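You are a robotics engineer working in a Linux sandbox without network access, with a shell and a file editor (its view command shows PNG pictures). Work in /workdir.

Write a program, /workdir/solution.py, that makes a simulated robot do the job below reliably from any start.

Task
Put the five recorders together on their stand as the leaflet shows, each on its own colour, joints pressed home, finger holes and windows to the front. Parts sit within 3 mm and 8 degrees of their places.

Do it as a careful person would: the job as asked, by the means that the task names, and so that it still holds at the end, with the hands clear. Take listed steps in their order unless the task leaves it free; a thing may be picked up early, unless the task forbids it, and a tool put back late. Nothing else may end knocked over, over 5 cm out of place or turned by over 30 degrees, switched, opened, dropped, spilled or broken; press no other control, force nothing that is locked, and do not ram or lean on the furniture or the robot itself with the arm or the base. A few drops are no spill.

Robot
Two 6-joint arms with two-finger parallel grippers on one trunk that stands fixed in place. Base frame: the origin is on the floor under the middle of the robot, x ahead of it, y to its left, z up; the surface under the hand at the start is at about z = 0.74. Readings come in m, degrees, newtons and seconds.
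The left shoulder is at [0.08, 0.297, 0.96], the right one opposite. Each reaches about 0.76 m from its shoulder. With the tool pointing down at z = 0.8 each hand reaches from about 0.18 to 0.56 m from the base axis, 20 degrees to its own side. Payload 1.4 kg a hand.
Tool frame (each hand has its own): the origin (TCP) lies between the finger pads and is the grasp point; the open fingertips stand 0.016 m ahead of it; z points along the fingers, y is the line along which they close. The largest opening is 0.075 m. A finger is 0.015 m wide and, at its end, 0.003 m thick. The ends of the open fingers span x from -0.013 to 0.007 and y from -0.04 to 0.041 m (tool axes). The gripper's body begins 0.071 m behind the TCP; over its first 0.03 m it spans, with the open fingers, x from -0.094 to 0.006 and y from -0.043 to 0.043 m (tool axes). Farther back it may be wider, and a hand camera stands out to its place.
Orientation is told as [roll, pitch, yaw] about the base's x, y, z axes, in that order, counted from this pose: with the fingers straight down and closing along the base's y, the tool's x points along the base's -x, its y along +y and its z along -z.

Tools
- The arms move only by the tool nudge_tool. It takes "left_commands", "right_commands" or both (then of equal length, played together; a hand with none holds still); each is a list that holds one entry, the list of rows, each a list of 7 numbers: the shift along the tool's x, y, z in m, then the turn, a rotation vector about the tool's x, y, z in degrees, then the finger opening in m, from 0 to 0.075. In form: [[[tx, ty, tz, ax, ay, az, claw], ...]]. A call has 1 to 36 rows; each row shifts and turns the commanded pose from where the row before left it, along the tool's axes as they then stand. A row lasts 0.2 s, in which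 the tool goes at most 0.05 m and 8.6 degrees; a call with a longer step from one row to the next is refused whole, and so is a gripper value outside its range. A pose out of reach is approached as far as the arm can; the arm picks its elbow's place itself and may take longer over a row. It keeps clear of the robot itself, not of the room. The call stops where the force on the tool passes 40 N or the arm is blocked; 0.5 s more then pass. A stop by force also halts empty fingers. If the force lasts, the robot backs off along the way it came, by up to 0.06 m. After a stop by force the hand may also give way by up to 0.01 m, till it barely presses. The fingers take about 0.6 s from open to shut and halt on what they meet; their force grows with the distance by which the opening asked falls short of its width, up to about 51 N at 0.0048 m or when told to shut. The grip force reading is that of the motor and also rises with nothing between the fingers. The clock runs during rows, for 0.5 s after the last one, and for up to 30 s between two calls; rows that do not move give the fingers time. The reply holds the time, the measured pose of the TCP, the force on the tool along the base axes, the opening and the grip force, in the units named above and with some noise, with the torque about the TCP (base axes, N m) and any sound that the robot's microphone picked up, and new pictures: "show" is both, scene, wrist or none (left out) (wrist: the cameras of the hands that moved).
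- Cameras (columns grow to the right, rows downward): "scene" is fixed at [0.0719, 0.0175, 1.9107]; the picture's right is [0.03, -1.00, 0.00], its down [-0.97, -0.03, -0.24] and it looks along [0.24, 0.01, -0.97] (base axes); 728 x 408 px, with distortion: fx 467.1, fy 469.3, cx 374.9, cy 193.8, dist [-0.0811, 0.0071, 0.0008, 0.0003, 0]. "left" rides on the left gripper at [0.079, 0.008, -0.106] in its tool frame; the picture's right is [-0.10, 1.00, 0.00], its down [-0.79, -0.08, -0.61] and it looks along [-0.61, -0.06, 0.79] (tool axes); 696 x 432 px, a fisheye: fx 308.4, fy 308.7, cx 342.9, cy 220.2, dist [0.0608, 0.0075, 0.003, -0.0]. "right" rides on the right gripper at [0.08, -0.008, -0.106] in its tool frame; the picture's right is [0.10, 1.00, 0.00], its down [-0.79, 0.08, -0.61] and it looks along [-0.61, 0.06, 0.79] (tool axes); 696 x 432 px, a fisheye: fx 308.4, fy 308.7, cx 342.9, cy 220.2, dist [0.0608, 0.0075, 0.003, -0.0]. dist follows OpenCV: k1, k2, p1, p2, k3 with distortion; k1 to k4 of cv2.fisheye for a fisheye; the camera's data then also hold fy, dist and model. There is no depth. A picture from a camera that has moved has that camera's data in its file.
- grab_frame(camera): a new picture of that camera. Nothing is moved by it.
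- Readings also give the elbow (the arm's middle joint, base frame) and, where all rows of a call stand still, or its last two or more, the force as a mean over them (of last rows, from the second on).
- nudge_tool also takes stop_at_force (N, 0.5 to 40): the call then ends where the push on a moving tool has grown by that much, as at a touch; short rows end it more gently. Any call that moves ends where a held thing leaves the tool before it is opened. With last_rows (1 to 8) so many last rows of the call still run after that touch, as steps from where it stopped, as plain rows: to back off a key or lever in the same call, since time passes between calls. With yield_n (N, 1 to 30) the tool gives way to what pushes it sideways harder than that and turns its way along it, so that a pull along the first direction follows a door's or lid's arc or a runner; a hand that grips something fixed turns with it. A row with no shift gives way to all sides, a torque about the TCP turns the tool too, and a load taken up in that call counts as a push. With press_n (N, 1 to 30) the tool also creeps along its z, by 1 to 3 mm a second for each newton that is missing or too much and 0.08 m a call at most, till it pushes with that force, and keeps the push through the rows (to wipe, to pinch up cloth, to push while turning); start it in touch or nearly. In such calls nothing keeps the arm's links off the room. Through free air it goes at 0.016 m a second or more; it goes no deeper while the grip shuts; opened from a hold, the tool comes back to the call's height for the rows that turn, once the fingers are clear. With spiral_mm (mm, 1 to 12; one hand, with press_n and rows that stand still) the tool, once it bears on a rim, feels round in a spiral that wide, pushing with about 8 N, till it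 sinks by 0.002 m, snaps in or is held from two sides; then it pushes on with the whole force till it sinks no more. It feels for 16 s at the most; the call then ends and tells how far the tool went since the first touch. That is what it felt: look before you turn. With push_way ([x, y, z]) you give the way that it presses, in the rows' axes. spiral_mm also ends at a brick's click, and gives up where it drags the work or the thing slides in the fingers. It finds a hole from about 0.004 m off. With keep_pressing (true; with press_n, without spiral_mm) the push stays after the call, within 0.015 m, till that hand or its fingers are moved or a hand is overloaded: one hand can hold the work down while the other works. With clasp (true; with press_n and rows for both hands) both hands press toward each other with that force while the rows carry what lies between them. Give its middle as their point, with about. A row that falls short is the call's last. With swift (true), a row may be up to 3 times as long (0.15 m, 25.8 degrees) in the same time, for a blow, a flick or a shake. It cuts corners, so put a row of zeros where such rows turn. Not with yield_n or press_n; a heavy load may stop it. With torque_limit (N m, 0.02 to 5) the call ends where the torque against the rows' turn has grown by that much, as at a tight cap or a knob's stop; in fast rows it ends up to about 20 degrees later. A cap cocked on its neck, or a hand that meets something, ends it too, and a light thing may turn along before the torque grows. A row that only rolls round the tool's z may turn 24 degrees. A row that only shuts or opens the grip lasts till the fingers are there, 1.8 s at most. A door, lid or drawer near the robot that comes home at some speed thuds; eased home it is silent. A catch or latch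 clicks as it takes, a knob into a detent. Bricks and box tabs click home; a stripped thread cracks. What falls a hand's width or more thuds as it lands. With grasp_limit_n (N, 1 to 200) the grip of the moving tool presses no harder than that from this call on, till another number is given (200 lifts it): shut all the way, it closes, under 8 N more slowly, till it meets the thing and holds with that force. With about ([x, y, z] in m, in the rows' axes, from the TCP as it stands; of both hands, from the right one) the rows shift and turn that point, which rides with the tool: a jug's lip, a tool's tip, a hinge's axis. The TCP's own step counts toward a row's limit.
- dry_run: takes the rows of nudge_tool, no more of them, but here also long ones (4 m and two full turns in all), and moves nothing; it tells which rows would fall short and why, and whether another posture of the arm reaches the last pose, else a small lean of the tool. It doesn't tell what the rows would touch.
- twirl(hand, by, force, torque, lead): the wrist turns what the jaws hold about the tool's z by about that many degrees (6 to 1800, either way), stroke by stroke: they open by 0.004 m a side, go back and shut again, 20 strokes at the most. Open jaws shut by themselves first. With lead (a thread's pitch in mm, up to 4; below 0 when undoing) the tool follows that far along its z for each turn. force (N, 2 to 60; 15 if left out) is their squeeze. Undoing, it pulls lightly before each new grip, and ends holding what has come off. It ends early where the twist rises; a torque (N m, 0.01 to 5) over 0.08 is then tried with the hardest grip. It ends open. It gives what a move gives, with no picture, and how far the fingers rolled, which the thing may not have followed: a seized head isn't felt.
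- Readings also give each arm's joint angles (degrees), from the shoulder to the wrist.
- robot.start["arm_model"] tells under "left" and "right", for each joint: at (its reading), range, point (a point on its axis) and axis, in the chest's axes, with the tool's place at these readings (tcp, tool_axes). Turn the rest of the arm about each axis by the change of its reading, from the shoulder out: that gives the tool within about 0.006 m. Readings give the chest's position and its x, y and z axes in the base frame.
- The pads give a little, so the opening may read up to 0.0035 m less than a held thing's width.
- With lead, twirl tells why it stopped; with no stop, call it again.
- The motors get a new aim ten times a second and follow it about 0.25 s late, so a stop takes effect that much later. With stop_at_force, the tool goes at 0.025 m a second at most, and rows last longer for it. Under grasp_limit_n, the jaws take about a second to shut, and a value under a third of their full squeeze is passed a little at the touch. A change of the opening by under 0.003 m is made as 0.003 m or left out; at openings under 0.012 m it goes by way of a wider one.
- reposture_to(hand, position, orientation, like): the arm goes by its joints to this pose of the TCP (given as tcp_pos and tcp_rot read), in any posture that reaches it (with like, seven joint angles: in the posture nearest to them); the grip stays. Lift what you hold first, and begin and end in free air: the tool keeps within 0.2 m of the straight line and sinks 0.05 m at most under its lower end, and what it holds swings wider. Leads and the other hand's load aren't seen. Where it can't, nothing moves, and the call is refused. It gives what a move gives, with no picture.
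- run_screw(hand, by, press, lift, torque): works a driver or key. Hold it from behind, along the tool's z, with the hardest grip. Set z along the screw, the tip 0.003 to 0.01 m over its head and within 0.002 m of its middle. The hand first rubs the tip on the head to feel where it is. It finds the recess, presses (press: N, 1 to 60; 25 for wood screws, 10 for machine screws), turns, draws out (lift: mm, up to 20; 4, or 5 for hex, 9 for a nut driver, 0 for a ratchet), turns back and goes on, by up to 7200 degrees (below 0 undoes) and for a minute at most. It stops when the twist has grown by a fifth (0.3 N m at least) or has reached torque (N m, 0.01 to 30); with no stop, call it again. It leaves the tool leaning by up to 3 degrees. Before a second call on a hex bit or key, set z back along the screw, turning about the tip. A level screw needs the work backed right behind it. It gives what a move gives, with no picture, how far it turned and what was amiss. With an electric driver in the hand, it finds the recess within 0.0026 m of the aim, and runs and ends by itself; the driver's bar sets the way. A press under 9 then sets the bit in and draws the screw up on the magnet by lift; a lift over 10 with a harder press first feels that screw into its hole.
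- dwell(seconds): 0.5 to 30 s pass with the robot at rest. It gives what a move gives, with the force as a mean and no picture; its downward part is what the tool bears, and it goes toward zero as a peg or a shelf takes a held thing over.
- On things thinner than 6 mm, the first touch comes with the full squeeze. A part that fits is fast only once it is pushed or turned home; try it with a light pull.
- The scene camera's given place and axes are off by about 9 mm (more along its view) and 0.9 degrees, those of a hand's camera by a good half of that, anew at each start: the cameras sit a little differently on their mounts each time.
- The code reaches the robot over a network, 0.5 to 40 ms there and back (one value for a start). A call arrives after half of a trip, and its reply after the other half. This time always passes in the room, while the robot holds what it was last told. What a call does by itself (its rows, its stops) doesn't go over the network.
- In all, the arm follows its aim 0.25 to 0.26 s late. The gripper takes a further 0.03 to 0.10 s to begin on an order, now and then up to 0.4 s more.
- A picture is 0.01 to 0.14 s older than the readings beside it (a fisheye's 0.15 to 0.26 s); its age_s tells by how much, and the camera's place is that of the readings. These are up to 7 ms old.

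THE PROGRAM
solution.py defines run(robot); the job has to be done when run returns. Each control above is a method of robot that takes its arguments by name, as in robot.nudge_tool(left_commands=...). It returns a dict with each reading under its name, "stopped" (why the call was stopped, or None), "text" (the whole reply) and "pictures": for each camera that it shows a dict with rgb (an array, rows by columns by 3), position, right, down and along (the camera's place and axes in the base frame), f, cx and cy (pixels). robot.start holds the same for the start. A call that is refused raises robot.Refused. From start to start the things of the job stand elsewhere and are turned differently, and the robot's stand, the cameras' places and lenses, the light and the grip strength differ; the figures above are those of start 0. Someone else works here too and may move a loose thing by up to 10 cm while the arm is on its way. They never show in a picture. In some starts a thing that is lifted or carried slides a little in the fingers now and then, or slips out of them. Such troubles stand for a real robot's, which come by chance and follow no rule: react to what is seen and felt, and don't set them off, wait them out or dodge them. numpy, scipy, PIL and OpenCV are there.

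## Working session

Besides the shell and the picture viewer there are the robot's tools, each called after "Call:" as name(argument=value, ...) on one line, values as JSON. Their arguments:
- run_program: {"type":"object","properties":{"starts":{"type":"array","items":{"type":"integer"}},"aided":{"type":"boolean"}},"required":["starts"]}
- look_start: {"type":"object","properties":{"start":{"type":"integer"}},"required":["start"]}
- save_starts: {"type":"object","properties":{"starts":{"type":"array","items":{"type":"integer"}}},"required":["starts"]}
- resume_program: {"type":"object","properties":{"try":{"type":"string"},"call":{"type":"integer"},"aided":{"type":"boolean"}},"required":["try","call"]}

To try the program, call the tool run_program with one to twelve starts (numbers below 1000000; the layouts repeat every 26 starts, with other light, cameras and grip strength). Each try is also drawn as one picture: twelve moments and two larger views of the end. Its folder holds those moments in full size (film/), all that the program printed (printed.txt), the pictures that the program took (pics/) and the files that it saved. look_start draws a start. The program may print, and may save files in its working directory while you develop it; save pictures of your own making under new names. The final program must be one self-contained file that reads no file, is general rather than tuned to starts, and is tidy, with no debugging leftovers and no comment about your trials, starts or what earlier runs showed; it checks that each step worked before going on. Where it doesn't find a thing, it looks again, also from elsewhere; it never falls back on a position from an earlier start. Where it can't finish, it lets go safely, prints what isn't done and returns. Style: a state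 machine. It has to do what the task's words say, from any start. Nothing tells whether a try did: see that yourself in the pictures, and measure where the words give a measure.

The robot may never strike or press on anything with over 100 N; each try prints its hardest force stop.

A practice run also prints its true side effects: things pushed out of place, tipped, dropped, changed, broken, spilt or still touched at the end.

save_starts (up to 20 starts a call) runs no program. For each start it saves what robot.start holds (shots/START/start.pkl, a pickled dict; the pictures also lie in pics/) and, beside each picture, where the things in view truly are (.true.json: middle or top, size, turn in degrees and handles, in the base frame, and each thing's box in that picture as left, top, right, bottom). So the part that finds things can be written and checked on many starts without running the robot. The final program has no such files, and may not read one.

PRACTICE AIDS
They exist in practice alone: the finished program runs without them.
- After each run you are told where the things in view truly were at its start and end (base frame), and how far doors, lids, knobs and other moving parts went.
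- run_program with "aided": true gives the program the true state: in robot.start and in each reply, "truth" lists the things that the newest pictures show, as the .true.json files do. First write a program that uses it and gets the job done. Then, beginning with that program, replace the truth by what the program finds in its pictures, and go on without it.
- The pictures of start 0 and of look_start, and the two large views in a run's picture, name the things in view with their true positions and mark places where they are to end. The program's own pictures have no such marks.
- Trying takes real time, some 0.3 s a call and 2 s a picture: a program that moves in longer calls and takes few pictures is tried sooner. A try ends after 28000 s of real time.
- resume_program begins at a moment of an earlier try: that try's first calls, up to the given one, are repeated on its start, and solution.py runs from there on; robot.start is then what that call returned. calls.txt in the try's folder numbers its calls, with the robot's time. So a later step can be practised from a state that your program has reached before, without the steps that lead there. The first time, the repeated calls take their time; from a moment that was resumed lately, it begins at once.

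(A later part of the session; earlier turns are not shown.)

```bash
cd /workdir && cat src/55_room.py src/60_plan.py src/70_pilot.py
```

```text
# ---------------------------------------------------------------- free space

AMPLE = 0.035                                                     # gaps beyond this are not measured
BERTH = 0.022                                                     # gap kept on the way
WARINESS = 0.02                                                   # more gap, kept from the other arm
COARSE = (ARM_GROUPS > 1) | (np.arange(len(ARM_GROUPS)) % 5 == 0)  # enough balls for a rough look


class Room:
    """The free space round one arm, with what it holds and with the other arm if that is given."""

    def __init__(self, scene, arm, rival=None, without=(), to_come=(), wariness=WARINESS):
        self.arm, self.scene = arm, scene
        self.solids = [*scene.fixtures.values(), *to_come] + [
            part.solid for part in scene.known if part.holder is not arm and part not in without]
        self.load, self.radii = np.zeros((0, 3)), ARM_RADII
        for part in scene.known:
            if part.holder is arm and part not in without:
                heights = np.linspace(0.008, part.shape.length - 0.008, 9)
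                self.load = carry(part.place, np.outer(heights, Z))
                self.radii = np.r_[ARM_RADII, part.shape.radius_at(heights) + 0.002]
        self.rival = rival and np.column_stack([rival.balls(rival.angles, rival.width), ARM_RADII])[COARSE]
        self.wariness = wariness
        self.column = Solid(frame(arm.shoulder - 0.04 * Z), 0.08 * Z, 0.05)

    def balls(self, angles, opening):
        return np.concatenate([self.arm.balls(angles, opening), carry(self.arm.pose(angles), self.load)], -2)

    def gaps(self, balls):
        """The free gap round each ball, for each of several postures."""
        gaps = np.full(balls.shape[:2], AMPLE)
        radii, low, high = np.broadcast_to(self.radii, gaps.shape), balls.min((0, 1)), balls.max((0, 1))
        reach = AMPLE + self.radii.max()
        for solid in self.solids:
            if solid.near(np.clip(solid.pose[:3, 3], low, high), reach):
                near = solid.near(balls, reach)
                gaps[near] = np.minimum(gaps[near], solid.distance(balls[near]) - radii[near])
        if self.rival is not None:
            to_rival = (cdist(self.rival[:, :3], balls.reshape(-1, 3)) - self.rival[:, 3:]).min(0)
            gaps = np.minimum(gaps, to_rival.reshape(gaps.shape) - radii - self.wariness)
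        outer = np.r_[np.flatnonzero(COARSE & np.isin(ARM_GROUPS, (0, 1, 4))), len(ARM_RADII):gaps.shape[1]]
        to_arm = np.linalg.norm(balls[:, outer, None] - balls[:, None, np.flatnonzero(ARM_GROUPS == 7)], axis=-1)
        to_self = np.minimum(to_arm.min(-1) - ARM_RADII[-1], self.column.distance(balls[:, outer]))
        gaps[:, outer] = np.minimum(gaps[:, outer], to_self - self.radii[outer])
        return gaps

    def cost(self, angles, opening, least, plenty):
        """What speaks against each of these postures, given the least and an ample gap for each ball."""
        cost = self.arm.strain(angles)
        able = np.isfinite(cost)
        if able.any():
            balls = self.balls(angles[able], np.broadcast_to(opening, able.shape)[able, None, None])
            cost[able] += shortfall(self.gaps(balls), least, plenty).max(-1)
        return cost

    def route(self, goal, opening):
        """Joint angles by way of which the arm gets to a posture, if need be back along its trail; or None."""
        ends = np.array([self.arm.angles, goal])
        end_balls = self.balls(ends, opening)
        end_gaps = self.gaps(end_balls)

        def travel(a, b):
            return (np.abs(a - b) * [0.55, 0.55, 0.45, 0.25, 0.2, 0.1]).sum(-1)

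        def clear(postures, berth):
            balls = self.balls(postures, opening)
            eased = end_gaps[:, None] - 0.002 + 10 * berth * np.linalg.norm(balls - end_balls[:, None], axis=-1)
            return (self.gaps(balls) >= np.minimum(eased.min(0), berth)).all()

        def free(a, b, berth):
            way = np.linspace(a, b, int(travel(a, b) / 0.02) + 3)
            return outreach(way).min() > 0.04 and clear(way[::-5], berth) and clear(way, berth)

        def branches(node, berth):
            lifts = DICE.normal([0, 0, 1], [0.4, 0.4, 0], (8, 3)) * DICE.uniform(0, 0.45, (8, 1)) ** 2
            backs = DICE.normal([0, 0, -0.02, 0, 0, 0], [0, 0, 0.03, 0.12, 0.12, 0.12], (8, 6))
            swings = DICE.normal([0, -0.3, 0, 0, 0, 0], [0.3, 0.25, 0.35, 0.35, 0.3, 0.3], (8, 6))
            vias = DICE.permutation([*self.arm.solve(frame(lifts) @ self.arm.pose(node) @ twist(backs)), *node + swings])
            vias = vias[(joint_margin(vias - self.arm.offset) > 4 * DEG) & (vias[:, 2] > 20 * DEG)]
            return [via for via in vias[:4] if free(node, via, berth)]

        # Two trees of paths, one from each end, grow till they meet; the gap kept shrinks if that takes long.
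        if free(*ends, BERTH):
            return [goal]
        trees = [[[end]] for end in ends]
        for side, berth in zip(itertools.cycle((0, 1)), BERTH * np.minimum(np.linspace(1.25, 0.4, 240), 1)):
            path = trees[side][int(len(trees[side]) * DICE.random() ** 2)]
            for via in branches(path[-1], berth):
                trees[side].append(path + [via])
                rest = min(trees[1 - side], key=lambda other: travel(via, other[-1]) + 0.4 * other[-1][1])
                if free(via, rest[-1], berth):
                    way, route = (path + [via] + rest[::-1])[::1 - 2 * side], []
                    while len(way) > 1:
                        way = way[next(i for i in range(len(way) - 1, 0, -1) if i == 1 or free(way[0], way[i], berth)):]
                        route.append(way[0])
                    return route
        way = [ends[0], *self.arm.trail, goal]
        return way[1:] if all(free(a, b, BERTH / 4) for a, b in zip(way, way[1:])) else None

    def vantages(self, points, distance, appeal, others):
        """Postures from which the camera sees these points, best first; appeal rates the ways from them to the eye."""
        arm, middle, count = self.arm, points.mean(0), 9000
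        ways = (turn(2, DICE.uniform(-np.pi, np.pi, count)) @ turn(1, -DICE.uniform(0, 1.2, count) ** 2))[..., 0]
        ranges = distance * np.exp(DICE.uniform(-0.1, 0.7, count))
        across = unit(np.cross(ways, DICE.normal([0, 0, -0.8], 1, (count, 3))))
        aside = twist(DICE.uniform([0, 0, 0, -0.45, -0.5, 0], [0, 0, 0, -0.15, 0.5, 0], (count, 6)))
        cameras = frame(middle + ways * ranges[:, None], np.stack([across, np.cross(across, ways), -ways], -1)) @ aside
        angles = arm.solve(cameras @ inverse(arm.mount))
        cost = 2 * np.log(ranges / distance) - appeal(ways) + 0.05 * np.abs(angles - arm.angles).sum(1)
        cost += 2 * np.maximum(-arm.sign * angles[:, 0] - 30 * DEG, 0)
        best = np.argsort(cost + arm.strain(angles))[:400]
        angles, cameras = angles[best], cameras[best]
        cost = cost[best] + self.cost(angles, AJAR, BERTH, AMPLE)
        column, row = np.moveaxis(fisheye(carry(inverse(cameras), points), arm.lens) - arm.lens[2:4], -1, 0)
        seen = (np.abs(row) < 200) & (np.hypot(row, column) < 300) & (row < 1.1 * np.abs(column) - 75)
        rays = cameras[:, None, :3, 3] - points
        beads = [(*part.point(share), part.solid.radius) for part in others for share in np.arange(0.1, 1, 0.2)]
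        for *spot, radius in [*self.rival, *beads]:
            share = np.clip(((spot - points) * rays).sum(-1) / (rays ** 2).sum(-1), 0, 1)
            seen &= np.linalg.norm(points + share[..., None] * rays - spot, axis=-1) > radius + 0.004
        for solid in self.scene.fixtures.values():
            seen &= (solid.distance(points + np.geomspace(0.06, 0.9, 8)[:, None, None, None] * rays) > 0).all(0)
        cost += 5 * (1 - seen.mean(1))
        return [(cost[i], arm, angles[i]) for i in np.argsort(cost)[:4] if np.isfinite(cost[i])]


# ------------------------------------------------------------------ planning

TURNS = np.arange(36) * 10 * DEG
LEANS = np.r_[-140:-70:10, -70:-45:5, -45:30:15, 30:80:5, 80:141:10] * DEG
GRIP_SHARES = {"foot": (0.85,), "body": (0.52, 0.66, 0.8), "head": (0.27, 0.38, 0.55, 0.72)}
STOPOVER = {"foot": 0.0, "body": 0.6, "head": np.inf}             # cost of letting go of a part on its mate
STANDOFF = 0.055                                                  # from where the hand looks before it takes hold
HEADROOM = 0.02                                                   # over the height at which a part comes free
PRESS = 30.0                                                      # N that a posture must be able to give
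BLIND = 6.0                                                       # cost of joining a head whose window is not sure
AWKWARD = 1.15                                                    # cost from which a lying part is hard to take
LEAST_GAP = np.select([ARM_RADII < 0.0035, ARM_GROUPS < 2, ARM_GROUPS < 5], [0.0, 0.002, 0.003], 0.008)


@dataclass(eq=False)
class Station:
    """Where a part can be set down."""
    pose: np.ndarray
    cost: float = 0.0                 # of using it as a stop on the way
    depth: float = 0.0                # how far the part sinks onto a peg or into a joint
    mate: Part = None


@dataclass(eq=False)
class Move:
    """One spell in one hand."""
    part: Part
    arm: Arm
    grasp: np.ndarray                 # the tool's pose in the part's axes
    opening: float
    source: Station
    target: Station
    last: bool                        # whether it leaves the part in its place, facing front
    cost: float                       # of this and all later moves of the part


def grasps_of(part, shares, leans, skews, shorts):
    """Tool poses in a part's axes: so far up it, leaning along it, askew to it and short of its axis."""
    share, lean, skew, short = np.array(list(itertools.product(shares, leans, skews, shorts))).T
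    tools = frame(np.outer(share * part.shape.length, Z), turn(0, skew) @ hand_axes(0.0, lean)) @ frame(np.outer(-short, Z))
    bulk = HAND[HAND_SIDE == 0]
    return tools[(part.solid.distance(carry(part.pose @ tools, bulk[:, :3])) - bulk[:, 3]).min(1) > 0.004]


class Planner:
    """Finds the cheapest chain of grasps that brings a part to its place."""

    def __init__(self, scene, arms, part, shunned=(), to_come=()):
        self.scene, self.arms, self.part, self.shunned = scene, arms, part, shunned
        self.rooms = [Room(scene, arm, without=[part]) for arm in arms]
        self.later_rooms = [Room(scene, arm, without=[part], to_come=to_come) for arm in arms]
        mate = scene.mate(part)
        stopover = 0.0 if part.joined else STOPOVER[part.kind]
        self.goal = Station(scene.due_pose(part), stopover, mate.shape.length - mate.shape.nest, mate)
        peg = scene.fixtures.get(f"peg of the {part}")
        on_peg = peg is not None and peg.distance(part.point(0)) < 0.005
        self.source = Station(part.pose, depth=self.goal.depth if scene.seated(part) else BOARD_PEG * on_peg)
        short = 0.0 if part.upright else max(0.0185 - part.point(0.6)[2] + part.bottom, 0.0)
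        self.use(grasps_of(part, GRIP_SHARES[part.kind], LEANS, [0.0], [short]))

    def use(self, tools):
        """Takes these grasps, each in all turns round the part, as those to choose from."""
        self.grasps = frame(rotation=turn(2, TURNS)) @ tools[:, None]
        self.heights, self.leans = tools[:, 2, 3], np.arctan2(-tools[:, 2, 0], -tools[:, 2, 2])
        self.skews, self.shorts = np.abs(tools[:, 2, 1]), np.linalg.norm(tools[:, :2, 3], axis=1)
        self.openings = 2 * self.part.shape.radius + np.minimum(0.024 - 2 * self.shorts, 0.018) + 0.035 * self.skews

    def costs(self, station, rooms):
        """What speaks against each grasp, for each arm, with the part at a station."""
        tools, costs = station.pose @ self.grasps, []
        for room in rooms:
            cost = np.where((tools[..., 2, 2] < 0.2) & (np.abs(tools[..., 2, 1]) < 0.7), 0.0, np.inf)
            for poses, least in [(tools, LEAST_GAP), (tools @ frame(-STANDOFF / 2 * Z), LEAST_GAP),
                                 (tools @ frame(-STANDOFF * Z), LEAST_GAP + 0.004),
                                 (frame((station.depth + HEADROOM) * Z) @ tools, LEAST_GAP + 0.002)]:
                able = np.nonzero(np.isfinite(cost))
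                more = room.cost(room.arm.solve(poses[able]), self.openings[able[0]], least, least + 0.014)
                cost[able] = np.maximum(cost[able], more)
            able = np.nonzero(np.isfinite(cost))
            if station.mate and not self.part.joined and len(able[0]):
                cost[able] += self.joining_cost(room.arm, station, tools[able], self.leans[able[0]])
            for arm, tool in self.shunned:
                unlike = (((tools - tool) * [1, 1, 1, 12]) ** 2).sum((-1, -2))
                cost += 0.7 * np.exp(-unlike / 0.3) * (arm is room.arm)
            costs.append(cost)
        return np.array(costs) + self.wobble(station)[:, None]

    def wobble(self, station):
        """A cost for grasps that hold the part unsteadily or show little of it to the camera."""
        cost = 1.5 * self.skews + 100 * np.maximum(self.shorts - 0.005, 0)
        if station.pose[2, 2] < 0.9:
            return 0.5 * cost + 0.3 * np.abs(self.heights / self.part.shape.length - 0.45)
        cost += 0.4 * (self.leans < 0) + 0.3 * (self.leans < 20 * DEG) + np.where(self.skews > 0.2, 9, 0)
        if self.part.kind == "head":
            to_ring = 0.7 * self.part.shape.length - self.heights
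            on_ring = to_ring * (np.sin(self.leans) - 0.9 * np.cos(self.leans)) < 0.019
            cost += (on_ring & (self.leans > 0) | (to_ring < 0.01)) * (0.8 if station.mate else 0.1)
        return cost

    def joining_cost(self, arm, station, tools, leans):
        """A cost for postures in which the part's lower end is hard to see, to steer or to press."""
        angles = arm.solve(tools)
        rates = arm.rates(angles, np.broadcast_to(station.pose[:3, 3], (len(angles), 3)))
        cost = shortfall(np.linalg.svd(rates[..., [1, 3, 4]])[1][:, -1], 0.025, 0.1)
        beyond = carry(inverse(tools @ arm.mount), station.pose[:3, 3] - 0.02 * Z)
        cost += 0.6 * (np.abs(fisheye(beyond, arm.lens)[:, 1] - 100) > 92)
        if self.part.kind != "foot":
            cost += shortfall(joint_margin(arm.aim_to_push(angles, -PRESS * Z)), 2 * DEG, 8 * DEG)
            cost += 0.5 * np.sin(leans) ** 4
        return cost

    def table_stations(self):
        """Free places on the table on which the part can stand, and those on which it can lie."""
        part, spots = self.part, self.scene.table_spots
        solids = [solid for solid in self.rooms[0].solids if solid is not self.scene.fixtures["table"]]
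        clear = np.min([solid.distance(spots + z * Z) for solid in solids for z in (0.012, 0.06)], axis=0)
        handy = np.min([np.abs(np.linalg.norm((spots - arm.shoulder)[:, :2], axis=1) - 0.38) for arm in self.arms], 0)
        merit = np.minimum(clear, 0.11) - 0.2 * handy - 0.06 * np.linalg.norm(spots - part.point(0.5), axis=1)
        merit[clear < 0.04] = -np.inf
        standing, lying = [], []
        while np.isfinite(merit.max()) and len(standing) < 9:
            best = merit.argmax()
            cost = 1.5 * (part.kind == "body") + shortfall(clear[best], 0.03, 0.07)
            standing.append(Station(frame(spots[best]), cost + 0.1))
            if abs(part.pose[2, 2]) < 0.4 and clear[best] > part.shape.length / 2 + 0.015 and len(lying) < 24:
                level = turn(0, np.pi / 2) @ turn(2, np.arctan2(part.pose[2, 0], part.pose[2, 1]))
                middles = frame(spots[best] + part.shape.radius * Z, turn(2, AROUND[::6]) @ level)
                lying += [Station(pose, 0.3) for pose in middles @ frame(-part.shape.length / 2 * Z)]
            merit[np.linalg.norm(spots - spots[best], axis=1) < 0.09] = -np.inf
        return standing, lying

    def add_makeshift_grasps(self):
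        """Adds the best of the shallow and skewed grasps that will do to bring a lying part nearer."""
        usual, leans = self.grasps[:, 0], np.r_[35:66:5, 115:146:5] * DEG
        self.use(grasps_of(self.part, (0.13, 0.3, 0.5, 0.72, 0.8), np.r_[leans, -leans],
                           np.arange(-45, 46, 15) * DEG, (0.002, 0.006, 0.01)))
        ranks = np.argsort(self.costs(self.source, self.rooms).min((0, 2)))
        self.use(np.concatenate([usual, self.grasps[ranks[:12], 0]]))

    def taking(self):
        """What speaks against each grasp as the first one."""
        if self.part.holder:
            self.use(np.concatenate([self.grasps[:, 0], inverse(self.part.place)[None]]))
            cost = np.full((len(self.arms),) + self.grasps.shape[:2], np.inf)
            cost[self.arms.index(self.part.holder), -1, 0] = 0
            return cost
        if not self.part.upright and self.costs(self.source, self.rooms).min() > AWKWARD:
            self.add_makeshift_grasps()
        return self.costs(self.source, self.rooms)

    def plan(self, to_table=False):
        """The first move of the cheapest chain, or None."""
        taking = self.taking()
        costs = {self.goal: self.costs(self.goal, self.later_rooms)}
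        if self.part.upright and not self.part.holder and not self.scene.seated(self.part):
            costs[self.source] = self.costs(self.source, self.later_rooms)
        move = self.search(taking, costs, to_table)
        if np.isfinite(taking.min()) and not self.part.joined:
            for stations, enough in zip(self.table_stations(), (2.2, 6.0)):
                if move.cost > enough:
                    costs.update({station: self.costs(station, self.later_rooms) for station in stations})
                    move = self.search(taking, costs, to_table)
        return move if np.isfinite(move.cost) else None

    def plan_to_let_go(self):
        """A move that only brings the held part down on the table, as nearly flat or upright as may be."""
        part, arm, opening = self.part, self.part.holder, self.openings[0]
        spots = np.array([station.pose[:3, 3] for station in self.table_stations()[0]])
        axes = hand_axes(*DICE.uniform([-2, 0, -2], [2, 1.5, 2], (500, 3)).T) @ part.place[:3, :3]
        lows = (part.shape.rings @ axes[:, 2].T).min((0, 1))
        poses = frame(spots[:, None] - np.c_[axes[:, :2, 2] * part.shape.length / 2, lows], axes).reshape(-1, 4, 4)
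        cost = 10 * np.abs(np.sin(2 * np.arccos(poses[:, 2, 2]))) + 10 * (poses[:, 2, 2] < -0.5)
        for back in (0, STANDOFF):
            angles = arm.solve(poses @ inverse(part.place) @ frame(-back * Z))
            cost += self.rooms[self.arms.index(arm)].cost(angles, opening, LEAST_GAP, AMPLE)
        return Move(part, arm, inverse(part.place), opening, self.source, Station(poses[cost.argmin()]), False, np.inf)

    def blindness(self, pose):
        """A cost for taking a head to its goal from a pose in which its window is hard to see, or may roll away."""
        if self.part.kind != "head" or self.part.joined:
            return 0.0
        return max(pose[0, 0], 0) if pose[2, 2] > 0.9 else BLIND

    def search(self, taking, costs, to_table):
        """Works back from the goal to what it costs to finish from each grasp; picks the first move by that."""
        part, last = self.part, costs[self.goal]
        stops = [(replace(station, pose=station.pose @ frame(rotation=turn(2, angle))), np.roll(cost, -step, -1))
                 for station, cost in costs.items() if np.isfinite(cost.min() + station.cost)
                 for step, angle in enumerate(TURNS if station.pose[2, 2] > 0.9 else [0.0])]
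        options = []
        for _ in range(3):
            onward = np.min([cost for _, cost in options], axis=0, initial=np.inf)
            options = [(stop, cost + stop.cost + 1 + (cost + np.minimum(onward, last + self.blindness(stop.pose))).min())
                       for stop, cost in stops]
        options.append((self.goal, last + BLIND * (part.kind == "head" and not (part.sure or part.joined))))
        options = [(stop, taking + cost + (np.inf if to_table and stop.mate else 0)) for stop, cost in options]
        target, cost = min(options, key=lambda option: option[1].min())
        side, row, step = np.unravel_index(cost.argmin(), cost.shape)
        return Move(part, self.arms[side], self.grasps[row, step], self.openings[row], self.source, target,
                    target is self.goal, cost.min())


# ------------------------------------------------------------ getting around

PARK = (0.25, 0.56, 1.06, 30, 35, 0)


class Pilot:
    """Takes the arms from place to place, clear of everything known."""

    def __init__(self, rig, scene):
        self.rig, self.scene = rig, scene
        self.unknown = []                                         # room in which a missing part may be
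        self.last = None                                          # the arm that moved last

    def room(self, arm, wariness=WARINESS):
        return Room(self.scene, arm, self.rig.other(arm), to_come=self.unknown, wariness=wariness)

    def go(self, arm, angles, opening):
        """Tells whether the arm has got to these joint angles."""
        for wariness in WARINESS * np.arange(1, 4):
            route = joint_margin(angles - arm.offset) > 2 * DEG and self.room(arm, wariness).route(angles, max(opening, arm.width))
            if not route:
                break
            arm.opening, self.last = opening, arm
            with suppress(Baulk):
                self.rig.glide({arm: route})
                return True
        return False

    def park(self, *arms):
        for arm in sorted(arms, key=lambda arm: arm is not self.last):
            if np.abs(arm.angles - arm.posture(*PARK)).max() > 3 * DEG and not self.go(arm, arm.posture(*PARK), AJAR):
                raise Hitch(f"the {arm.side} arm has no free way back")

    def reach(self, arm, tool, opening):
        """Brings a hand to a pose, with the other one out of the way."""
        self.park(self.rig.other(arm))
        if not self.go(arm, arm.solve(tool), opening):
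            raise Hitch("there is no free way there")

    def post(self, arms, points, distance, appeal, parts):
        """Brings the camera of one of these arms to where it sees some points of some parts; returns that arm."""
        others = [other for other in self.scene.known if other not in parts]
        found = [each for arm in arms for each in self.room(arm, 1.5 * WARINESS).vantages(np.array(points), distance, appeal, others)]
        for _, arm, angles in sorted(found, key=lambda each: each[0]):
            if self.go(arm, angles, AJAR):
                return arm
        raise Hitch("there is no place to look from")

    def confront(self, arms, parts):
        """Posts a camera in front of the holes or windows of some parts."""
        points = [carry(part.pose, [part.shape.radius, 0, height + 0.005 * side])
                  for part in parts for height in part.shape.marks[[0, len(part.shape.marks) // 2], 0] for side in (-1, 1)]
        return self.post(arms, points, 0.16, lambda ways: 5 * ways @ parts[0].pose[:3, 0], parts)

    def look_round(self, middle):
        """Views of a stretch of the table from three sides."""
        points, views = middle + 0.03 * Z + 0.1 * turn(2, AROUND[::6])[..., 0], []

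        def appeal(ways):
            return 2 * ways[:, 2] - sum(3 * np.maximum(ways @ unit(view.eye - middle), 0) ** 6 for view in views)

        for _ in range(3):
            arm = self.post(self.rig.arms, points, 0.3, appeal, [])
            views += self.rig.look(arm)
            self.park(arm)
        return views
```

```bash
cd /workdir && cat src/40_fitting.py src/45_search.py src/50_scene.py
```

```text
# ------------------------------------------------------------ colour and fit

# Tints as log(red / green), log(blue / green): at their dullest, at their fullest, and how far they scatter.
TINTS = {
    "red": (0.52, -0.1, 1.0, -0.1, 0.06), "cream": (0.06, -0.2, 0.16, -0.29, 0.045),
    "brown": (0.3, -0.19, 0.5, -0.32, 0.05), "blue": (0.04, 0.15, -0.26, 0.52, 0.06),
    "green": (-0.03, -0.29, -0.48, -0.42, 0.065), "ivory": (0.0, -0.1, 0.15, -0.18, 0.07),
    "wood": (0.22, -0.27, 0.28, -0.45, 0.06)}
TABLE_TINT = np.array([0.13, 0.0, -0.21])


def likeness(colours, tint):
    """How well colours suit a tint, from 0 to 1."""
    logs = np.log(colours + np.float32(6))
    u, v = logs[..., 0] - logs[..., 1] - tint[..., 0], logs[..., 2] - logs[..., 1] - tint[..., 1]
    du, dv = tint[..., 2] - tint[..., 0], tint[..., 3] - tint[..., 1]
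    share = np.clip((u * du + v * dv) / (du * du + dv * dv), 0, 1)
    return np.exp(-0.5 * ((u - share * du) ** 2 + (v - share * dv) ** 2) / tint[..., 4] ** 2)


def balance_colours(arm, views):
    """Takes the cast out of an arm's camera, with the table as its measure."""
    spots = np.stack(np.meshgrid(np.arange(0.2, 0.7, 0.02), np.arange(-0.5, 0.5, 0.02), TABLE), -1).reshape(-1, 3)
    logs = np.log(6.0 + np.vstack([sample(view.rgb, view.pixels(spots))[view.sees(spots)]
                                   for view in views if view.arm is arm]))
    arm.gains = np.exp(TABLE_TINT - np.median(logs - logs[:, 1:2], axis=0)).astype(np.float32)


def in_sight(view, points, others):
    """Which points neither the robot nor one of the other parts hides."""
    clear = view.sees(points)
    if others:
        poses = np.array([other.pose_in(view) for other in others])
        length, radius = np.array([(other.shape.length, other.shape.radius) for other in others]).T
        ray, foot, axis = unit(points - view.eye), poses[:, :3, 3] - view.eye, poses[:, :3, 2]
        slant, ahead, rise = ray @ axis.T, ray @ foot.T, (foot * axis).sum(1)
        height = np.clip((slant * ahead - rise) / (1.0001 - slant ** 2), radius / 2, length - radius / 2)
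        depth = ahead + height * slant
        aside = (foot ** 2).sum(1) + 2 * height * rise + height ** 2 - depth ** 2
        nearer = (depth > 0) & (depth < np.linalg.norm(points - view.eye, axis=-1, keepdims=True) - 0.025)
        clear &= ~(nearer & (aside < radius ** 2)).any(-1)
    return clear


EDGE_STEPS = np.arange(-20, 21)
EDGE_FILTER = np.float32((lambda d: d * np.exp(-d * d / 4.5) / 2.17)(EDGE_STEPS - EDGE_STEPS[4:-4, None]))


def trace(view, points, normals, tints, reach):
    """Edges across an outline: how far out each lies from its point, and how well it suits the part."""
    step = np.maximum(0.5 * np.linalg.norm(points - view.eye, axis=1, keepdims=True) / view.lens[0], reach / 15)
    middles = view.pixels(points)[:, None]
    across = view.pixels(points + step * normals)[:, None] - middles
    lines, aside = middles + EDGE_STEPS[:, None] * across, 1.3 * unit(across[..., ::-1] * [1, -1])
    colours = view.colours(np.array([lines - aside, lines, lines + aside])).mean(0)
    change = EDGE_FILTER @ colours / (colours.mean((1, 2), keepdims=True) + 25)
    strength = np.sqrt(change.mean(-1) ** 2 + 5 * change.var(-1)) + 1e-6
    before, here, after = strength[:, :-2], strength[:, 1:-1], strength[:, 2:]
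    peaks = (here > before) & (here >= after)
    shifts = np.where(peaks, (after - before) / np.where(peaks, 2 * (2 * here - before - after), 1), 0)
    like = likeness(colours, tints[:, None])
    inside, outside = like[:, 1:-9], like[:, 9:-1]
    merit = peaks * here ** 3 / (here ** 2 + 0.035 ** 2) / cv2.dilate(here, np.ones((1, 13)))
    return (EDGE_STEPS[5:-5] + shifts) * step, merit * (0.15 + 0.85 * inside) * (1 - 0.6 * outside)


def fit(slacks, views, others=(), reach=0.004):
    """Lays the outlines of parts on the edges in the views; returns how well each is borne out.

    slacks gives each part's freedom: some axes, and the spread of its shift and turn in them.
    """
    parts = list(slacks)
    first = [part.place for part in parts]
    firmness = np.concatenate([slacks[part][1] for part in parts] + [[0.0005] * 3 * len(views)]) ** -2.0
    values, support = np.zeros(len(firmness)), np.zeros(len(parts))
    for blur in reach * 0.4 ** np.arange(int(np.log(0.0005 / reach) / np.log(0.4)) + 1):
        lines = []
        for (i, part), (j, view) in itertools.product(enumerate(parts), enumerate(views)):
            pose = part.pose_in(view)
            points, normals, paints = part.shape.outline(carry(inverse(pose), view.eye))
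            quarters = 4 * i + (points[:, 2] / part.shape.length * 3.99).astype(int)
            points, normals = carry(pose, points), normals @ pose[:3, :3].T
            seen = in_sight(view, points + 0.001 * normals, [other for other in others if str(other) != str(part)])
            for other in others:
                if other.colour == part.colour and other.kind != part.kind:
                    seen &= ~other.shape.holds(carry(inverse(other.pose_in(view)), points))
            if seen.sum() < 6:
                continue
            points, normals = points[seen], normals[seen]
            tints = np.array([TINTS[name] for name in (part.colour, "ivory", "wood")])[paints[seen]]
            axes = pose @ inverse(part.place) @ slacks[part][0]
            rates = np.zeros((len(points), len(values)))
            rates[:, 6 * i:][:, :3] = normals @ axes[:3, :3]
            rates[:, 6 * i:][:, 3:6] = np.cross(points - axes[:3, 3], normals) @ axes[:3, :3]
            offsets, merits = trace(view, points, normals, tints, 2 * blur)
            offsets += (rates @ values)[:, None]
            rates[:, 6 * len(parts) + 3 * j:][:, :3] = normals
            grain = np.linalg.norm(points - view.eye, axis=1) / view.lens[0]
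            lines.append((rates, offsets, merits, grain, quarters[seen]))
        if not lines:
            break
        rates, offsets, merits, grain, quarters = map(np.concatenate, zip(*lines))
        for share in np.geomspace(1, 0.35, 6):
            width = np.hypot(0.7 * blur * share, 0.5 * grain)
            pulls = merits * np.exp(-0.5 * ((offsets - (rates @ values)[:, None]) / width[:, None]) ** 2)
            total = pulls.sum(1)
            weighted = rates.T / (total + 0.15) / (2 * width) ** 2
            values = np.linalg.solve(weighted * total @ rates + np.diag(firmness), weighted @ (pulls * offsets).sum(1))
        for i, part in enumerate(parts):
            part.place = slacks[part][0] @ twist(values[6 * i:][:6]) @ inverse(slacks[part][0]) @ first[i]
        sought, met = (np.bincount(quarters, share / grain, 4 * len(parts)).reshape(-1, 4)
                       for share in (1, total / (total + 0.15)))
        support = sought.sum(1) / ((sought * (sought + 10000) / (met + 3500)).sum(1) + 10000)
    return support


SPINS = np.arange(-180, 180) * DEG


def mark_darkness(part, view, others):
    """For each mark and each turn of the part: darkness found and expected, noise, and how square the view is."""
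    pose, shape = part.pose_in(view), part.shape
    ahead, aside = (unit(carry(inverse(pose), view.eye) * [1, 1, 0]) @ turn(2, SPINS)).T[:2]
    grain = np.linalg.norm(carry(pose, shape.length / 2 * Z) - view.eye) / view.lens[0]
    depth, shadow = RECESS if part.kind == "head" else (0, 0)
    for height, angle, tall, wide in shape.marks:
        out, beyond, half = turn(2, SPINS + angle)[..., 0], tall + 2.2 * grain, wide / shape.radius_at(height) / DEG
        heights = height + np.reshape([-0.3 * tall, 0.3 * tall, -beyond - shadow, beyond], (4, 1, 1))
        points = carry(pose, (shape.radius_at(heights) + 0.0003 - depth) * out + heights * Z)
        normals = unit(np.cross(np.cross(Z, out) @ pose[:3, :3].T, points[3] - points[2]))
        facing = (normals * unit(view.eye - points[0])).sum(1)
        clear = (facing > 0.1) & in_sight(view, points[0] + 0.002 * normals, others)
        light = (view.colours(view.pixels(points)) - view.black * view.arm.gains).max(-1)
        plain = np.maximum(light[2:].min(0), 3)
        darkness = np.clip((light[2:].min(0) - light[:2].mean(0)) / plain, -0.3, 1)
        found = gaussian_filter1d(darkness * clear, 0.6 * half, mode="wrap")
        area = tall * wide * np.maximum(facing, 0) / grain ** 2
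        plainly = np.clip(facing / 0.2 - 1.6, 0, 1) * minimum_filter1d(clear, int(2 * half), mode="wrap")
        noise, square = 2.5 / plain, np.abs(ahead)
        if part.kind == "head":                                   # a window is told by its nearer rim, which shows sharply
            slope = gaussian_filter1d(darkness, 1.5, order=1, mode="wrap") * clear
            rim = np.where(aside > 0, -np.roll(slope, -round(half)), np.roll(slope, round(half)))
            found, noise, square = np.minimum(6 * rim, 1.5 * found), noise / 2, square ** 0.5
        yield found, 0.75 * plainly * area / (area + 2), 0.04 + noise, square


def face(part, views, others):
    """Turns a part's axes so that x points where its holes or window are; tells whether they were seen squarely."""
    marks = []
    for view in views if len(part.shape.marks) else ():
        twin = replace(part)
        if fit({twin: (twin.place, [0.001] * 3 + [0.004] * 2 + [0.0001])}, [view], others, 0.002)[0] > 0.3:
            places = twin.place @ frame(np.outer(np.linspace(-0.02, 0.02, 5), Z) * part.shape.length)
            marks += max((list(mark_darkness(replace(twin, place=place), view, others)) for place in places),
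                         key=lambda marks: sum(found * expected / (noise + 0.1) for found, expected, noise, _ in marks).max())
    if not marks:
        return False
    found, expected, noise, square = np.moveaxis(marks, 1, 0)
    evidence = ((np.clip(found, 0, 1.3 * expected) - expected / 2) * expected / (noise ** 2 + expected ** 2 / 50)).sum(0)
    against = np.minimum(maximum_filter1d(evidence, 25, mode="wrap"), 0)
    part.faced &= bool(against[len(SPINS) // 2] > -12)
    odds = evidence + part.doubt + np.log1p(300 * part.faced * np.exp(-0.5 * (SPINS / (12 * DEG)) ** 2))
    belief, best = np.exp(odds - odds.max()), odds.argmax()
    near = np.abs(wrap(SPINS - SPINS[best])) < 12 * DEG
    seen = bool(evidence[best] > 7 and belief[near].sum() > 0.95 * belief.sum())
    squarely = seen and bool((square * (np.minimum(found, expected) > 0.15))[:, best].max() > 0.65)
    if seen:
        darkness = (expected * (0.02 + square ** 4) / noise ** 2)[:, best] @ found * near
        belief = np.maximum(darkness - 0.85 * darkness.max(), 0)
    spin = np.angle(belief @ np.exp(1j * SPINS))
    if squarely or not part.faced or seen and abs(spin) > 10 * DEG:
        part.place = part.place @ frame(rotation=turn(2, spin))
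        part.faced, part.sure = seen, squarely
        part.doubt = np.roll(part.doubt + against, -round(spin / DEG)) * (not seen)
    return squarely


# -------------------------------------------------------------------- search

CELL, LAYER = 0.005, 0.018
LAYERS = TABLE + 0.012 + LAYER * np.arange(8)
TABLE_CORNERS = np.array([[0.13, -0.69], [0.88, 0.69]])


def colour_maps(view):
    """For each pixel, how much it looks like a part of each colour."""
    colours = cv2.GaussianBlur(view.rgb * view.arm.gains, (0, 0), 1.0)
    maps = {colour: likeness(colours, np.float32(TINTS[colour])) for colour in COLOURS}
    # The table is cream too, so cream counts only beside a crisp edge between cream and cream.
    light = np.log(colours.mean(-1) + 25)
    edges = np.hypot(cv2.Sobel(light, -1, 1, 0), cv2.Sobel(light, -1, 0, 1)) / 8
    edges = np.clip((edges - cv2.blur(edges, (11, 11)) - 0.003) / 0.008, 0, 1)
    edges = cv2.blur(edges * cv2.erode(maps["cream"], np.ones((7, 7))), (3, 3))
    disc = cv2.getStructuringElement(cv2.MORPH_ELLIPSE, (21, 21))
    maps["cream"] = cv2.morphologyEx(maps["cream"], cv2.MORPH_CLOSE, disc) * np.minimum(1.5 * cv2.dilate(edges, disc), 1)
    return np.dstack(list(maps.values()))


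class Votes:
    """How strongly some views speak for each colour, on a grid in the space over the table."""

    def __init__(self, views, corners=TABLE_CORNERS):
        axes = [np.arange(low, high, CELL) for low, high in np.transpose(corners)]
        self.grid = np.stack(np.meshgrid(*axes, LAYERS, indexing="ij"), -1).astype(np.float32)
        self.votes = np.zeros(self.grid.shape[:3] + (len(COLOURS),), np.float32)
        total = np.full(self.grid.shape[:3] + (1,), 1.5, np.float32)
        for view in views:
            pixels = view.pixels(self.grid)
            seen = view.sees(self.grid, pixels)
            weight = 1 / (0.05 + ((self.grid[seen] - view.eye) ** 2).sum(-1, keepdims=True))
            self.votes[seen] += weight * sample(colour_maps(view), pixels[seen])
            total[seen] += weight
        self.votes /= total
        self.open = np.ones(self.grid.shape[:3], bool)

    def at(self, colour, points, anywhere=True):
        cells = np.rint((points - self.grid[0, 0, 0]) / [CELL, CELL, LAYER]).astype(int)
        cells = np.moveaxis(np.clip(cells, 0, np.array(self.grid.shape[:3]) - 1), -1, 0)
        return self.votes[(*cells, COLOURS.index(colour))] * (anywhere | self.open[tuple(cells)])

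    def strike(self, solid, margin):
        """Rules out the room that something known fills."""
        near = solid.near(self.grid, margin)
        self.open[near] &= solid.distance(self.grid[near]) > margin

    def guesses(self, part, count):
        """The likeliest poses of a part, standing and lying."""
        length, own = part.shape.length, self.votes[..., COLOURS.index(part.colour)]
        contrast = (cv2.blur(own, (3, 3)) - cv2.blur(own, (17, 17))) * self.open
        along = np.linspace(-0.38, 0.38, 7)[:, None] * length * Z
        about = turn(2, np.arange(12) * np.pi / 6)[..., 0] * ([[0.03], [0.05]] * 6)
        core = np.vstack([along + 0.007 * side for side in (X, Y, -X, -Y)])
        beside = np.vstack([along + 0.032 * X, along - 0.032 * X, np.outer([-1, 1] * 3, Z) * (length / 2 + 0.008)])
        lying = turn(2, np.arange(18) * np.pi / 18) @ turn(0, np.pi / 2)
        for layer, height, axes, around in [(2, TABLE + length / 2 + 0.004, np.eye(3)[None], about),
                                            (0, TABLE + part.shape.radius, lying, beside),
                                            (2, TABLE + part.shape.radius + 0.022, lying, beside)]:
            cells = np.argsort(-contrast[..., layer], axis=None)[:1200]
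            middles = self.grid[..., 0, :].reshape(-1, 3)[cells] * [1, 1, 0] + height * Z
            poses = frame(middles[:, None], axes).reshape(-1, 4, 4)
            inside = np.sqrt(self.at(part.colour, carry(poses, core), False)).mean(1) ** 2
            scores = inside - 0.8 * self.at(part.colour, carry(poses, around)).mean(1)
            for rank in range(count):
                best = scores.argmax()
                yield scores[best] / (1 + rank), poses[best] @ frame(-length / 2 * Z)
                scores[np.linalg.norm(poses[:, :3, 3] - poses[best, :3, 3], axis=1) < 0.022] = -1
< truncated lines 249-279 >
...or fit(), of a part between the fingers."""
    axis = part.place[:3, 2]
    across = unit(np.cross(Y, axis))
    spin = 15 if part.kind == "head" and not part.sure else 0.01
    return (frame(rotation=np.column_stack([across, np.cross(axis, across), axis])),
            np.multiply([1, 0.5, 1, 15 if part.kind == "foot" else 8, 25, spin], shift))


class Scene:
    """What is known of the things on the table."""

    def __init__(self):
        shapes = {(kind, small): Shape(kind, small) for kind in KINDS for small in (False, True)}
        self.parts = {(colour, kind): Part(colour, kind, shapes[kind, colour in SMALL], faced=kind in ("seat", "head"))
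                      for kind in ("seat", "body", "head", "foot") for colour in COLOURS}
        self.fixtures = {"table": Solid(frame((0.5, 0, TABLE - 0.1)), (1, 2, 0.1)),
                         "plate": Solid(frame((0, 0, 0.8225)), (0.15, 0.515, 0.0325)),
                         "trunk": Solid(frame((-0.08, 0, 1.3)), 0.5 * Z, 0.05)}
        self.table_spots = np.zeros((0, 3))

    def of_kind(self, kind):
        return [self.parts[colour, kind] for colour in COLOURS]

    @property
    def pieces(self):
        return [part for part in self.parts.values() if part.kind != "seat"]

    @property
    def known(self):
        return [part for part in self.parts.values() if part.place is not None]

    def besides(self, part):
        return [other for other in self.known if other is not part]

    def mate(self, part):
        """What a part belongs on."""
        return self.parts[part.colour, KINDS[KINDS.index(part.kind) - 1]]

    def stack(self, part):
        """A part and those joined to it below."""
        return [part] + (self.stack(self.mate(part)) if part.joined else [])

    def off_nest(self, part):
        """From where a part's lower end belongs to where it is."""
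        mate = self.mate(part)
        return part.point(0) - carry(mate.pose, mate.shape.nest * Z)

    def seated(self, part):
        """Whether a part is on the one below it, and that on its peg; a head needn't be all the way down."""
        if part.kind == "seat":
            return True
        if part.place is None or part.pose[2, 2] < 0.99 or not self.seated(self.mate(part)):
            return False
        aside = np.linalg.norm((part.point(0) - self.parts[part.colour, "seat"].point(0))[:2])
        return aside < 0.011 and -0.007 < self.off_nest(part)[2] < (0.016 if part.kind == "head" else 0.007)

    def due(self, part):
        """Whether something is amiss with a part that can be put right now."""
        covered = any(self.mate(other) is part and self.seated(other) for other in self.pieces)
        return self.fault(part) and not covered and self.seated(part if part.joined else self.mate(part))

    def turns(self, part):
        """By how much a part and each of those joined to it are turned from the front."""
        front = yaw(self.parts[part.colour, "seat"].pose)
        return np.unwrap([wrap(yaw(each.pose) - front) for each in self.stack(part)])

    def off_front(self, part):
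        return (self.turns(part).min() + self.turns(part).max()) / 2

    def fault(self, part):
        """What is still amiss with a part, or None. A recorder is trued up finely once it is whole."""
        if not self.seated(part):
            return "is not in its place"
        if not part.joined and part.kind != "foot":
            return "is not pressed home"
        askew = np.abs(self.turns(part)).max() > (4 if part.kind == "head" else 10) * DEG
        if not part.faced or askew and abs(self.off_front(part)) > 1.5 * DEG:
            return "does not face the front"
        return None

    def due_pose(self, part):
        """Where a part belongs: in line with the one below, and once joined to that, facing front with it."""
        mate = self.mate(part)
        if part.joined:
            return about(part.point(0), -self.off_front(part)) @ part.pose
        if not self.seated(mate):
            return self.due_pose(mate) @ frame(mate.shape.nest * Z)
        facing = yaw(self.parts[part.colour, "seat"].pose) + self.off_front(mate)
        return frame(carry(mate.pose, mate.shape.nest * Z), turn(2, facing))

    def shown(self, part, view):
        """The share of a part that nothing hides in a view."""
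        probes = carry(part.pose_in(view), np.outer(np.arange(0.1, 1, 0.2), Z) * part.shape.length)
        clear = in_sight(view, probes, self.besides(part))
        rays = probes + np.geomspace(0.06, 0.9, 12)[:, None, None] * (view.eye - probes)
        for solid in self.fixtures.values():
            clear &= (solid.distance(rays) > 0).all(0)
        return clear.mean()

    def nearest(self, part, views, count=7):
        """The closest views of a part."""
        views = sorted(views, key=lambda view: np.linalg.norm(view.eye - part.point(0.5)))
        return tuple(itertools.islice((view for view in views if self.shown(part, view) > 0.5), count))

    def let_go(self, part):
        """Notes that a part, with those joined to it, rests where it is."""
        for each in reversed(self.stack(part)):
            each.place, each.holder, each.sure = each.pose, None, False
            if self.seated(each):
                settling = self.off_nest(each) * [1, 1, each.joined or each.kind != "head"]
                each.place = frame(each.point(0) - settling, turn(2, yaw(each.pose)))

    def sight(self, part, views):
        """Brings a resting part's pose up to date; tells whether the views show it about there."""
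        enough, place = GLIMPSED + 0.03, None
        for shift in (0.002, 0.007):
            trial = replace(part)
            support = fit({trial: loose(trial, shift, shift / 2, 3 * shift)}, views, self.known, 2 * shift)[0]
            if support > enough:
                enough, place = support + CLEARLY, trial.place
            if support > SEEN:
                break
        if place is not None:
            for below in self.stack(part)[1:]:
                below.place = about(below.point(0), yaw(place) - yaw(part.pose)) @ below.place
            part.place = place
        return place is not None

    def face_stack(self, part, views):
        """Finds where a part and those joined to it face; a window can't be told from the fingers beside it."""
        stack = self.stack(part)
        before = [each.place for each in stack]
        spins = {each: yaw(inverse(place) @ each.place) for each, place in zip(stack, before)
                 if not (each.kind == "head" and each.holder) and face(each, views, self.besides(each))}
        for each, place in zip(stack, before):
            if part.joined and each not in spins:
                each.place, each.faced = place @ frame(rotation=turn(2, np.mean([*spins.values()] or 0))), True

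    def gauge(self, part, views, mate=None):
        """Measures how a part lies in the fingers, and with that where its mate stands."""
        square = twist([0, 0, 0, *np.cross(Y, part.place[:3, 2]) * part.place[1, 2]])
        enough, best = GLIMPSED, None
        for shift, motion in [(0.002, frame()), (0.006, frame()), (0.006, square)]:
            trials = [replace(part, place=motion @ part.place)] + ([replace(mate)] if mate else [])
            slacks = {each: gripped(each, shift) if each.holder else loose(each, 0.002, 0.001, 0.01) for each in trials}
            support = fit(slacks, views, self.known, 2 * shift).min()
            if support > enough:
                enough, best = support + CLEARLY, trials
            if support > SEEN + CLEARLY:
                break
        if not best:
            raise Hitch("it isn't seen in the fingers as it should be")
        for each, trial in zip((part, mate), best):
            each.place = trial.place
            self.face_stack(each, views)

    def gone(self, views):
        """The loose parts that these views should show and don't."""
        for part in self.known:
            if not part.holder and not self.seated(part):
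                clear = [view for view in views
                         if np.linalg.norm(view.eye - part.point(0.5)) < 0.38 and self.shown(part, view) == 1]
                trial = replace(part)
                if clear and fit({trial: loose(trial, 0.002, 0.001, 0.01)}, clear, self.known)[0] < GLIMPSED:
                    yield part

    def find_leaflet(self, points):
        """The leaflet is the plane on the table that bears most of the matched spots."""
        points = points[Solid(frame((0.72, 0, 0.93)), (0.28, 0.6, 0.17)).near(points, 0)]
        if len(points) < 30:
            raise Hitch("no leaflet is seen")
        terms = np.column_stack([points[:, 1:], np.ones(len(points))])
        picks = DICE.integers(len(points), size=(300, 3))
        near = np.abs(points[:, 0] - (np.linalg.pinv(terms[picks]) @ points[picks, :1])[..., 0] @ terms.T) < 0.003
        near = near[near.sum(1).argmax()]
        back = unit(np.r_[1, -np.linalg.lstsq(terms[near], points[near, 0], rcond=None)[0][:2]])
        axes = np.column_stack([back, unit(np.cross(Z, back)), np.cross(back, unit(np.cross(Z, back)))])
        low, high = (points[near] @ axes).min(0) - [0, 0.008, 0.04], (points[near] @ axes).max(0) + [0.12, 0.008, 0.01]
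        self.fixtures["leaflet"] = Solid(frame(axes @ (low + high) / 2, axes), (high - low) / 2)

    def find_stand(self, votes, views):
        stand, seats = votes.stand(), self.of_kind("seat")
        for seat, spot in zip(seats, SEATS):
            seat.place = stand @ frame(spot)
        support = np.array([fit({seat: loose(seat, 0.01, 0.01, 0.001)}, self.nearest(seat, views), reach=0.012)[0]
                            for seat in seats])
        if np.median(support) < 0.3:
            raise Hitch("the stand is not seen")
        spots = np.array([seat.point(0) for seat in seats])
        row = np.median([unit(b - a) for a, b in itertools.combinations(spots, 2)], axis=0)
        axes = turn(2, np.arctan2(-row[0], row[1]))
        stand = frame(np.median(spots - SEATS @ axes.T, axis=0), axes)
        for seat, spot in zip(seats, SEATS):
            seat.place = stand @ frame(spot)
        self.fixtures["stand"] = Solid(stand @ frame(-STAND_SIZE / 2 * Z), STAND_SIZE / 2)

    def find_supports(self):
        """The drying board's pegs are where bodies stand raised; there is table as far as things are on it."""
        for body in self.of_kind("body"):
            if body in self.known and body.upright and abs(body.point(0)[2] - TABLE - BOARD_SIZE[2]) < 0.008:
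                self.fixtures[f"peg of the {body}"] = Solid(frame(body.point(0) + BOARD_PEG / 2 * Z), BOARD_PEG / 2 * Z, 0.005)
        pegs = [solid.pose[:2, 3] for name, solid in self.fixtures.items() if name.startswith("peg")]
        if pegs:
            (x, y), (first, second), angle = cv2.minAreaRect(np.float32(pegs))
            axes = turn(2, (angle + 90 * (first < second)) * DEG)
            self.fixtures["board"] = Solid(frame((x, y, TABLE + BOARD_SIZE[2] / 2), axes), BOARD_SIZE / 2)
        things = np.vstack([self.table_spots] + [part.point(0.5) for part in self.known])
        axes = [np.arange(low, high, 0.015) for low, high in zip(things.min(0)[:2], things.max(0)[:2])]
        self.table_spots = np.stack(np.meshgrid(*axes, TABLE), -1).reshape(-1, 3)

    def find(self, parts, votes, views):
        """Looks for parts wherever their colours show."""
        for part in parts:
            part.place = None
        for name in ("stand", "leaflet"):
            votes.strike(self.fixtures[name], 0.007)
        for part in self.known:
            votes.strike(part.solid, 0.004)
        for effort, part in itertools.product((3, 36), parts):
            if part.place is not None:
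                continue
            guesses = [pose for _, pose in sorted(votes.guesses(part, 5), key=lambda guess: -guess[0])[:8]]
            for pose in (guesses[:1] + guesses[:3]) * 7:
                middle = frame(carry(pose, part.shape.length / 2 * Z))
                guesses.append(middle @ twist(DICE.normal(0, [0.012, 0.012, 0, 0, 0, 0.15])) @ inverse(middle) @ pose)
            best = (SEEN + 0.15 / effort, None)
            for guess in guesses[:effort]:
                best = max([best, *self.try_out(part, guess, views)], key=lambda result: result[0])
                if best[0] > SEEN + 0.06:
                    break
            part.place = best[1]
            if part.place is not None:
                votes.strike(part.solid, 0.004)

    def retrieve(self, part, haunts, middle, views):
        """Seeks a missing part at some likely poses, then round a spot on the table; tells whether it is found."""
        for part.place in haunts:
            if self.sight(part, views):
                break
        else:
            part.faced, part.sure, part.joined, part.doubt = part.kind == "head", False, False, 0.0
            self.find([part], Votes(views, np.clip(middle[:2] + [[-0.24], [0.24]], *TABLE_CORNERS)), views)
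            if part.place is None:
                return False
        self.face_stack(part, views)
        self.find_supports()
        return True

    def try_out(self, part, guess, views):
        """Fits from a guessed pose, both ways round if it is a lying one: their support and pose."""
        flipped = guess @ frame(part.shape.length * Z, turn(1, np.pi))
        for start in [guess] if guess[2, 2] > 0.9 else [guess, flipped]:
            trial = replace(part, place=start)
            near = self.nearest(trial, views)
            support = fit({trial: loose(trial, 0.01, 0.007, 0.05)}, near, self.known, 0.014)[0]
            apart = all(other.solid.distance(trial.point(0.5)) > 0.003 for other in self.known if other.kind != "seat")
            if not (apart and len(near) > 1 and support > GLIMPSED):
                continue
            yield support, trial.place
            for spin in AROUND[6::6] if part.kind == "head" else ():
                rolled = replace(trial, place=trial.place @ frame(rotation=turn(2, spin)))
                yield fit({rolled: loose(rolled, 0.007, 0.004, 0.02)}, near, self.known, 0.006)[0] - 0.02, rolled.place

    def slope(self):
        """The motion that lays the plane on which the parts rest onto the table's."""
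        floors = {"seat": STAND_SIZE[2], "body": BOARD_SIZE[2]}
        terms = np.array([[*part.point(0.5)[:2], 1] for part in self.known])
        heights = np.array([(part.point(0)[2] if part.upright else part.point(0.4)[2] - part.shape.radius)
                            - floors.get(part.kind, 0) - TABLE for part in self.known])
        weights = np.ones(len(terms))
        for _ in range(20):
            plane = np.linalg.lstsq(terms * weights[:, None], heights * weights, rcond=None)[0]
            weights = 1 / np.hypot(terms @ plane - heights, 0.001)
        return frame((TABLE - plane[2]) * Z) @ twist([0, 0, 0, -plane[1], plane[0], 0]) @ frame(-TABLE * Z)
```

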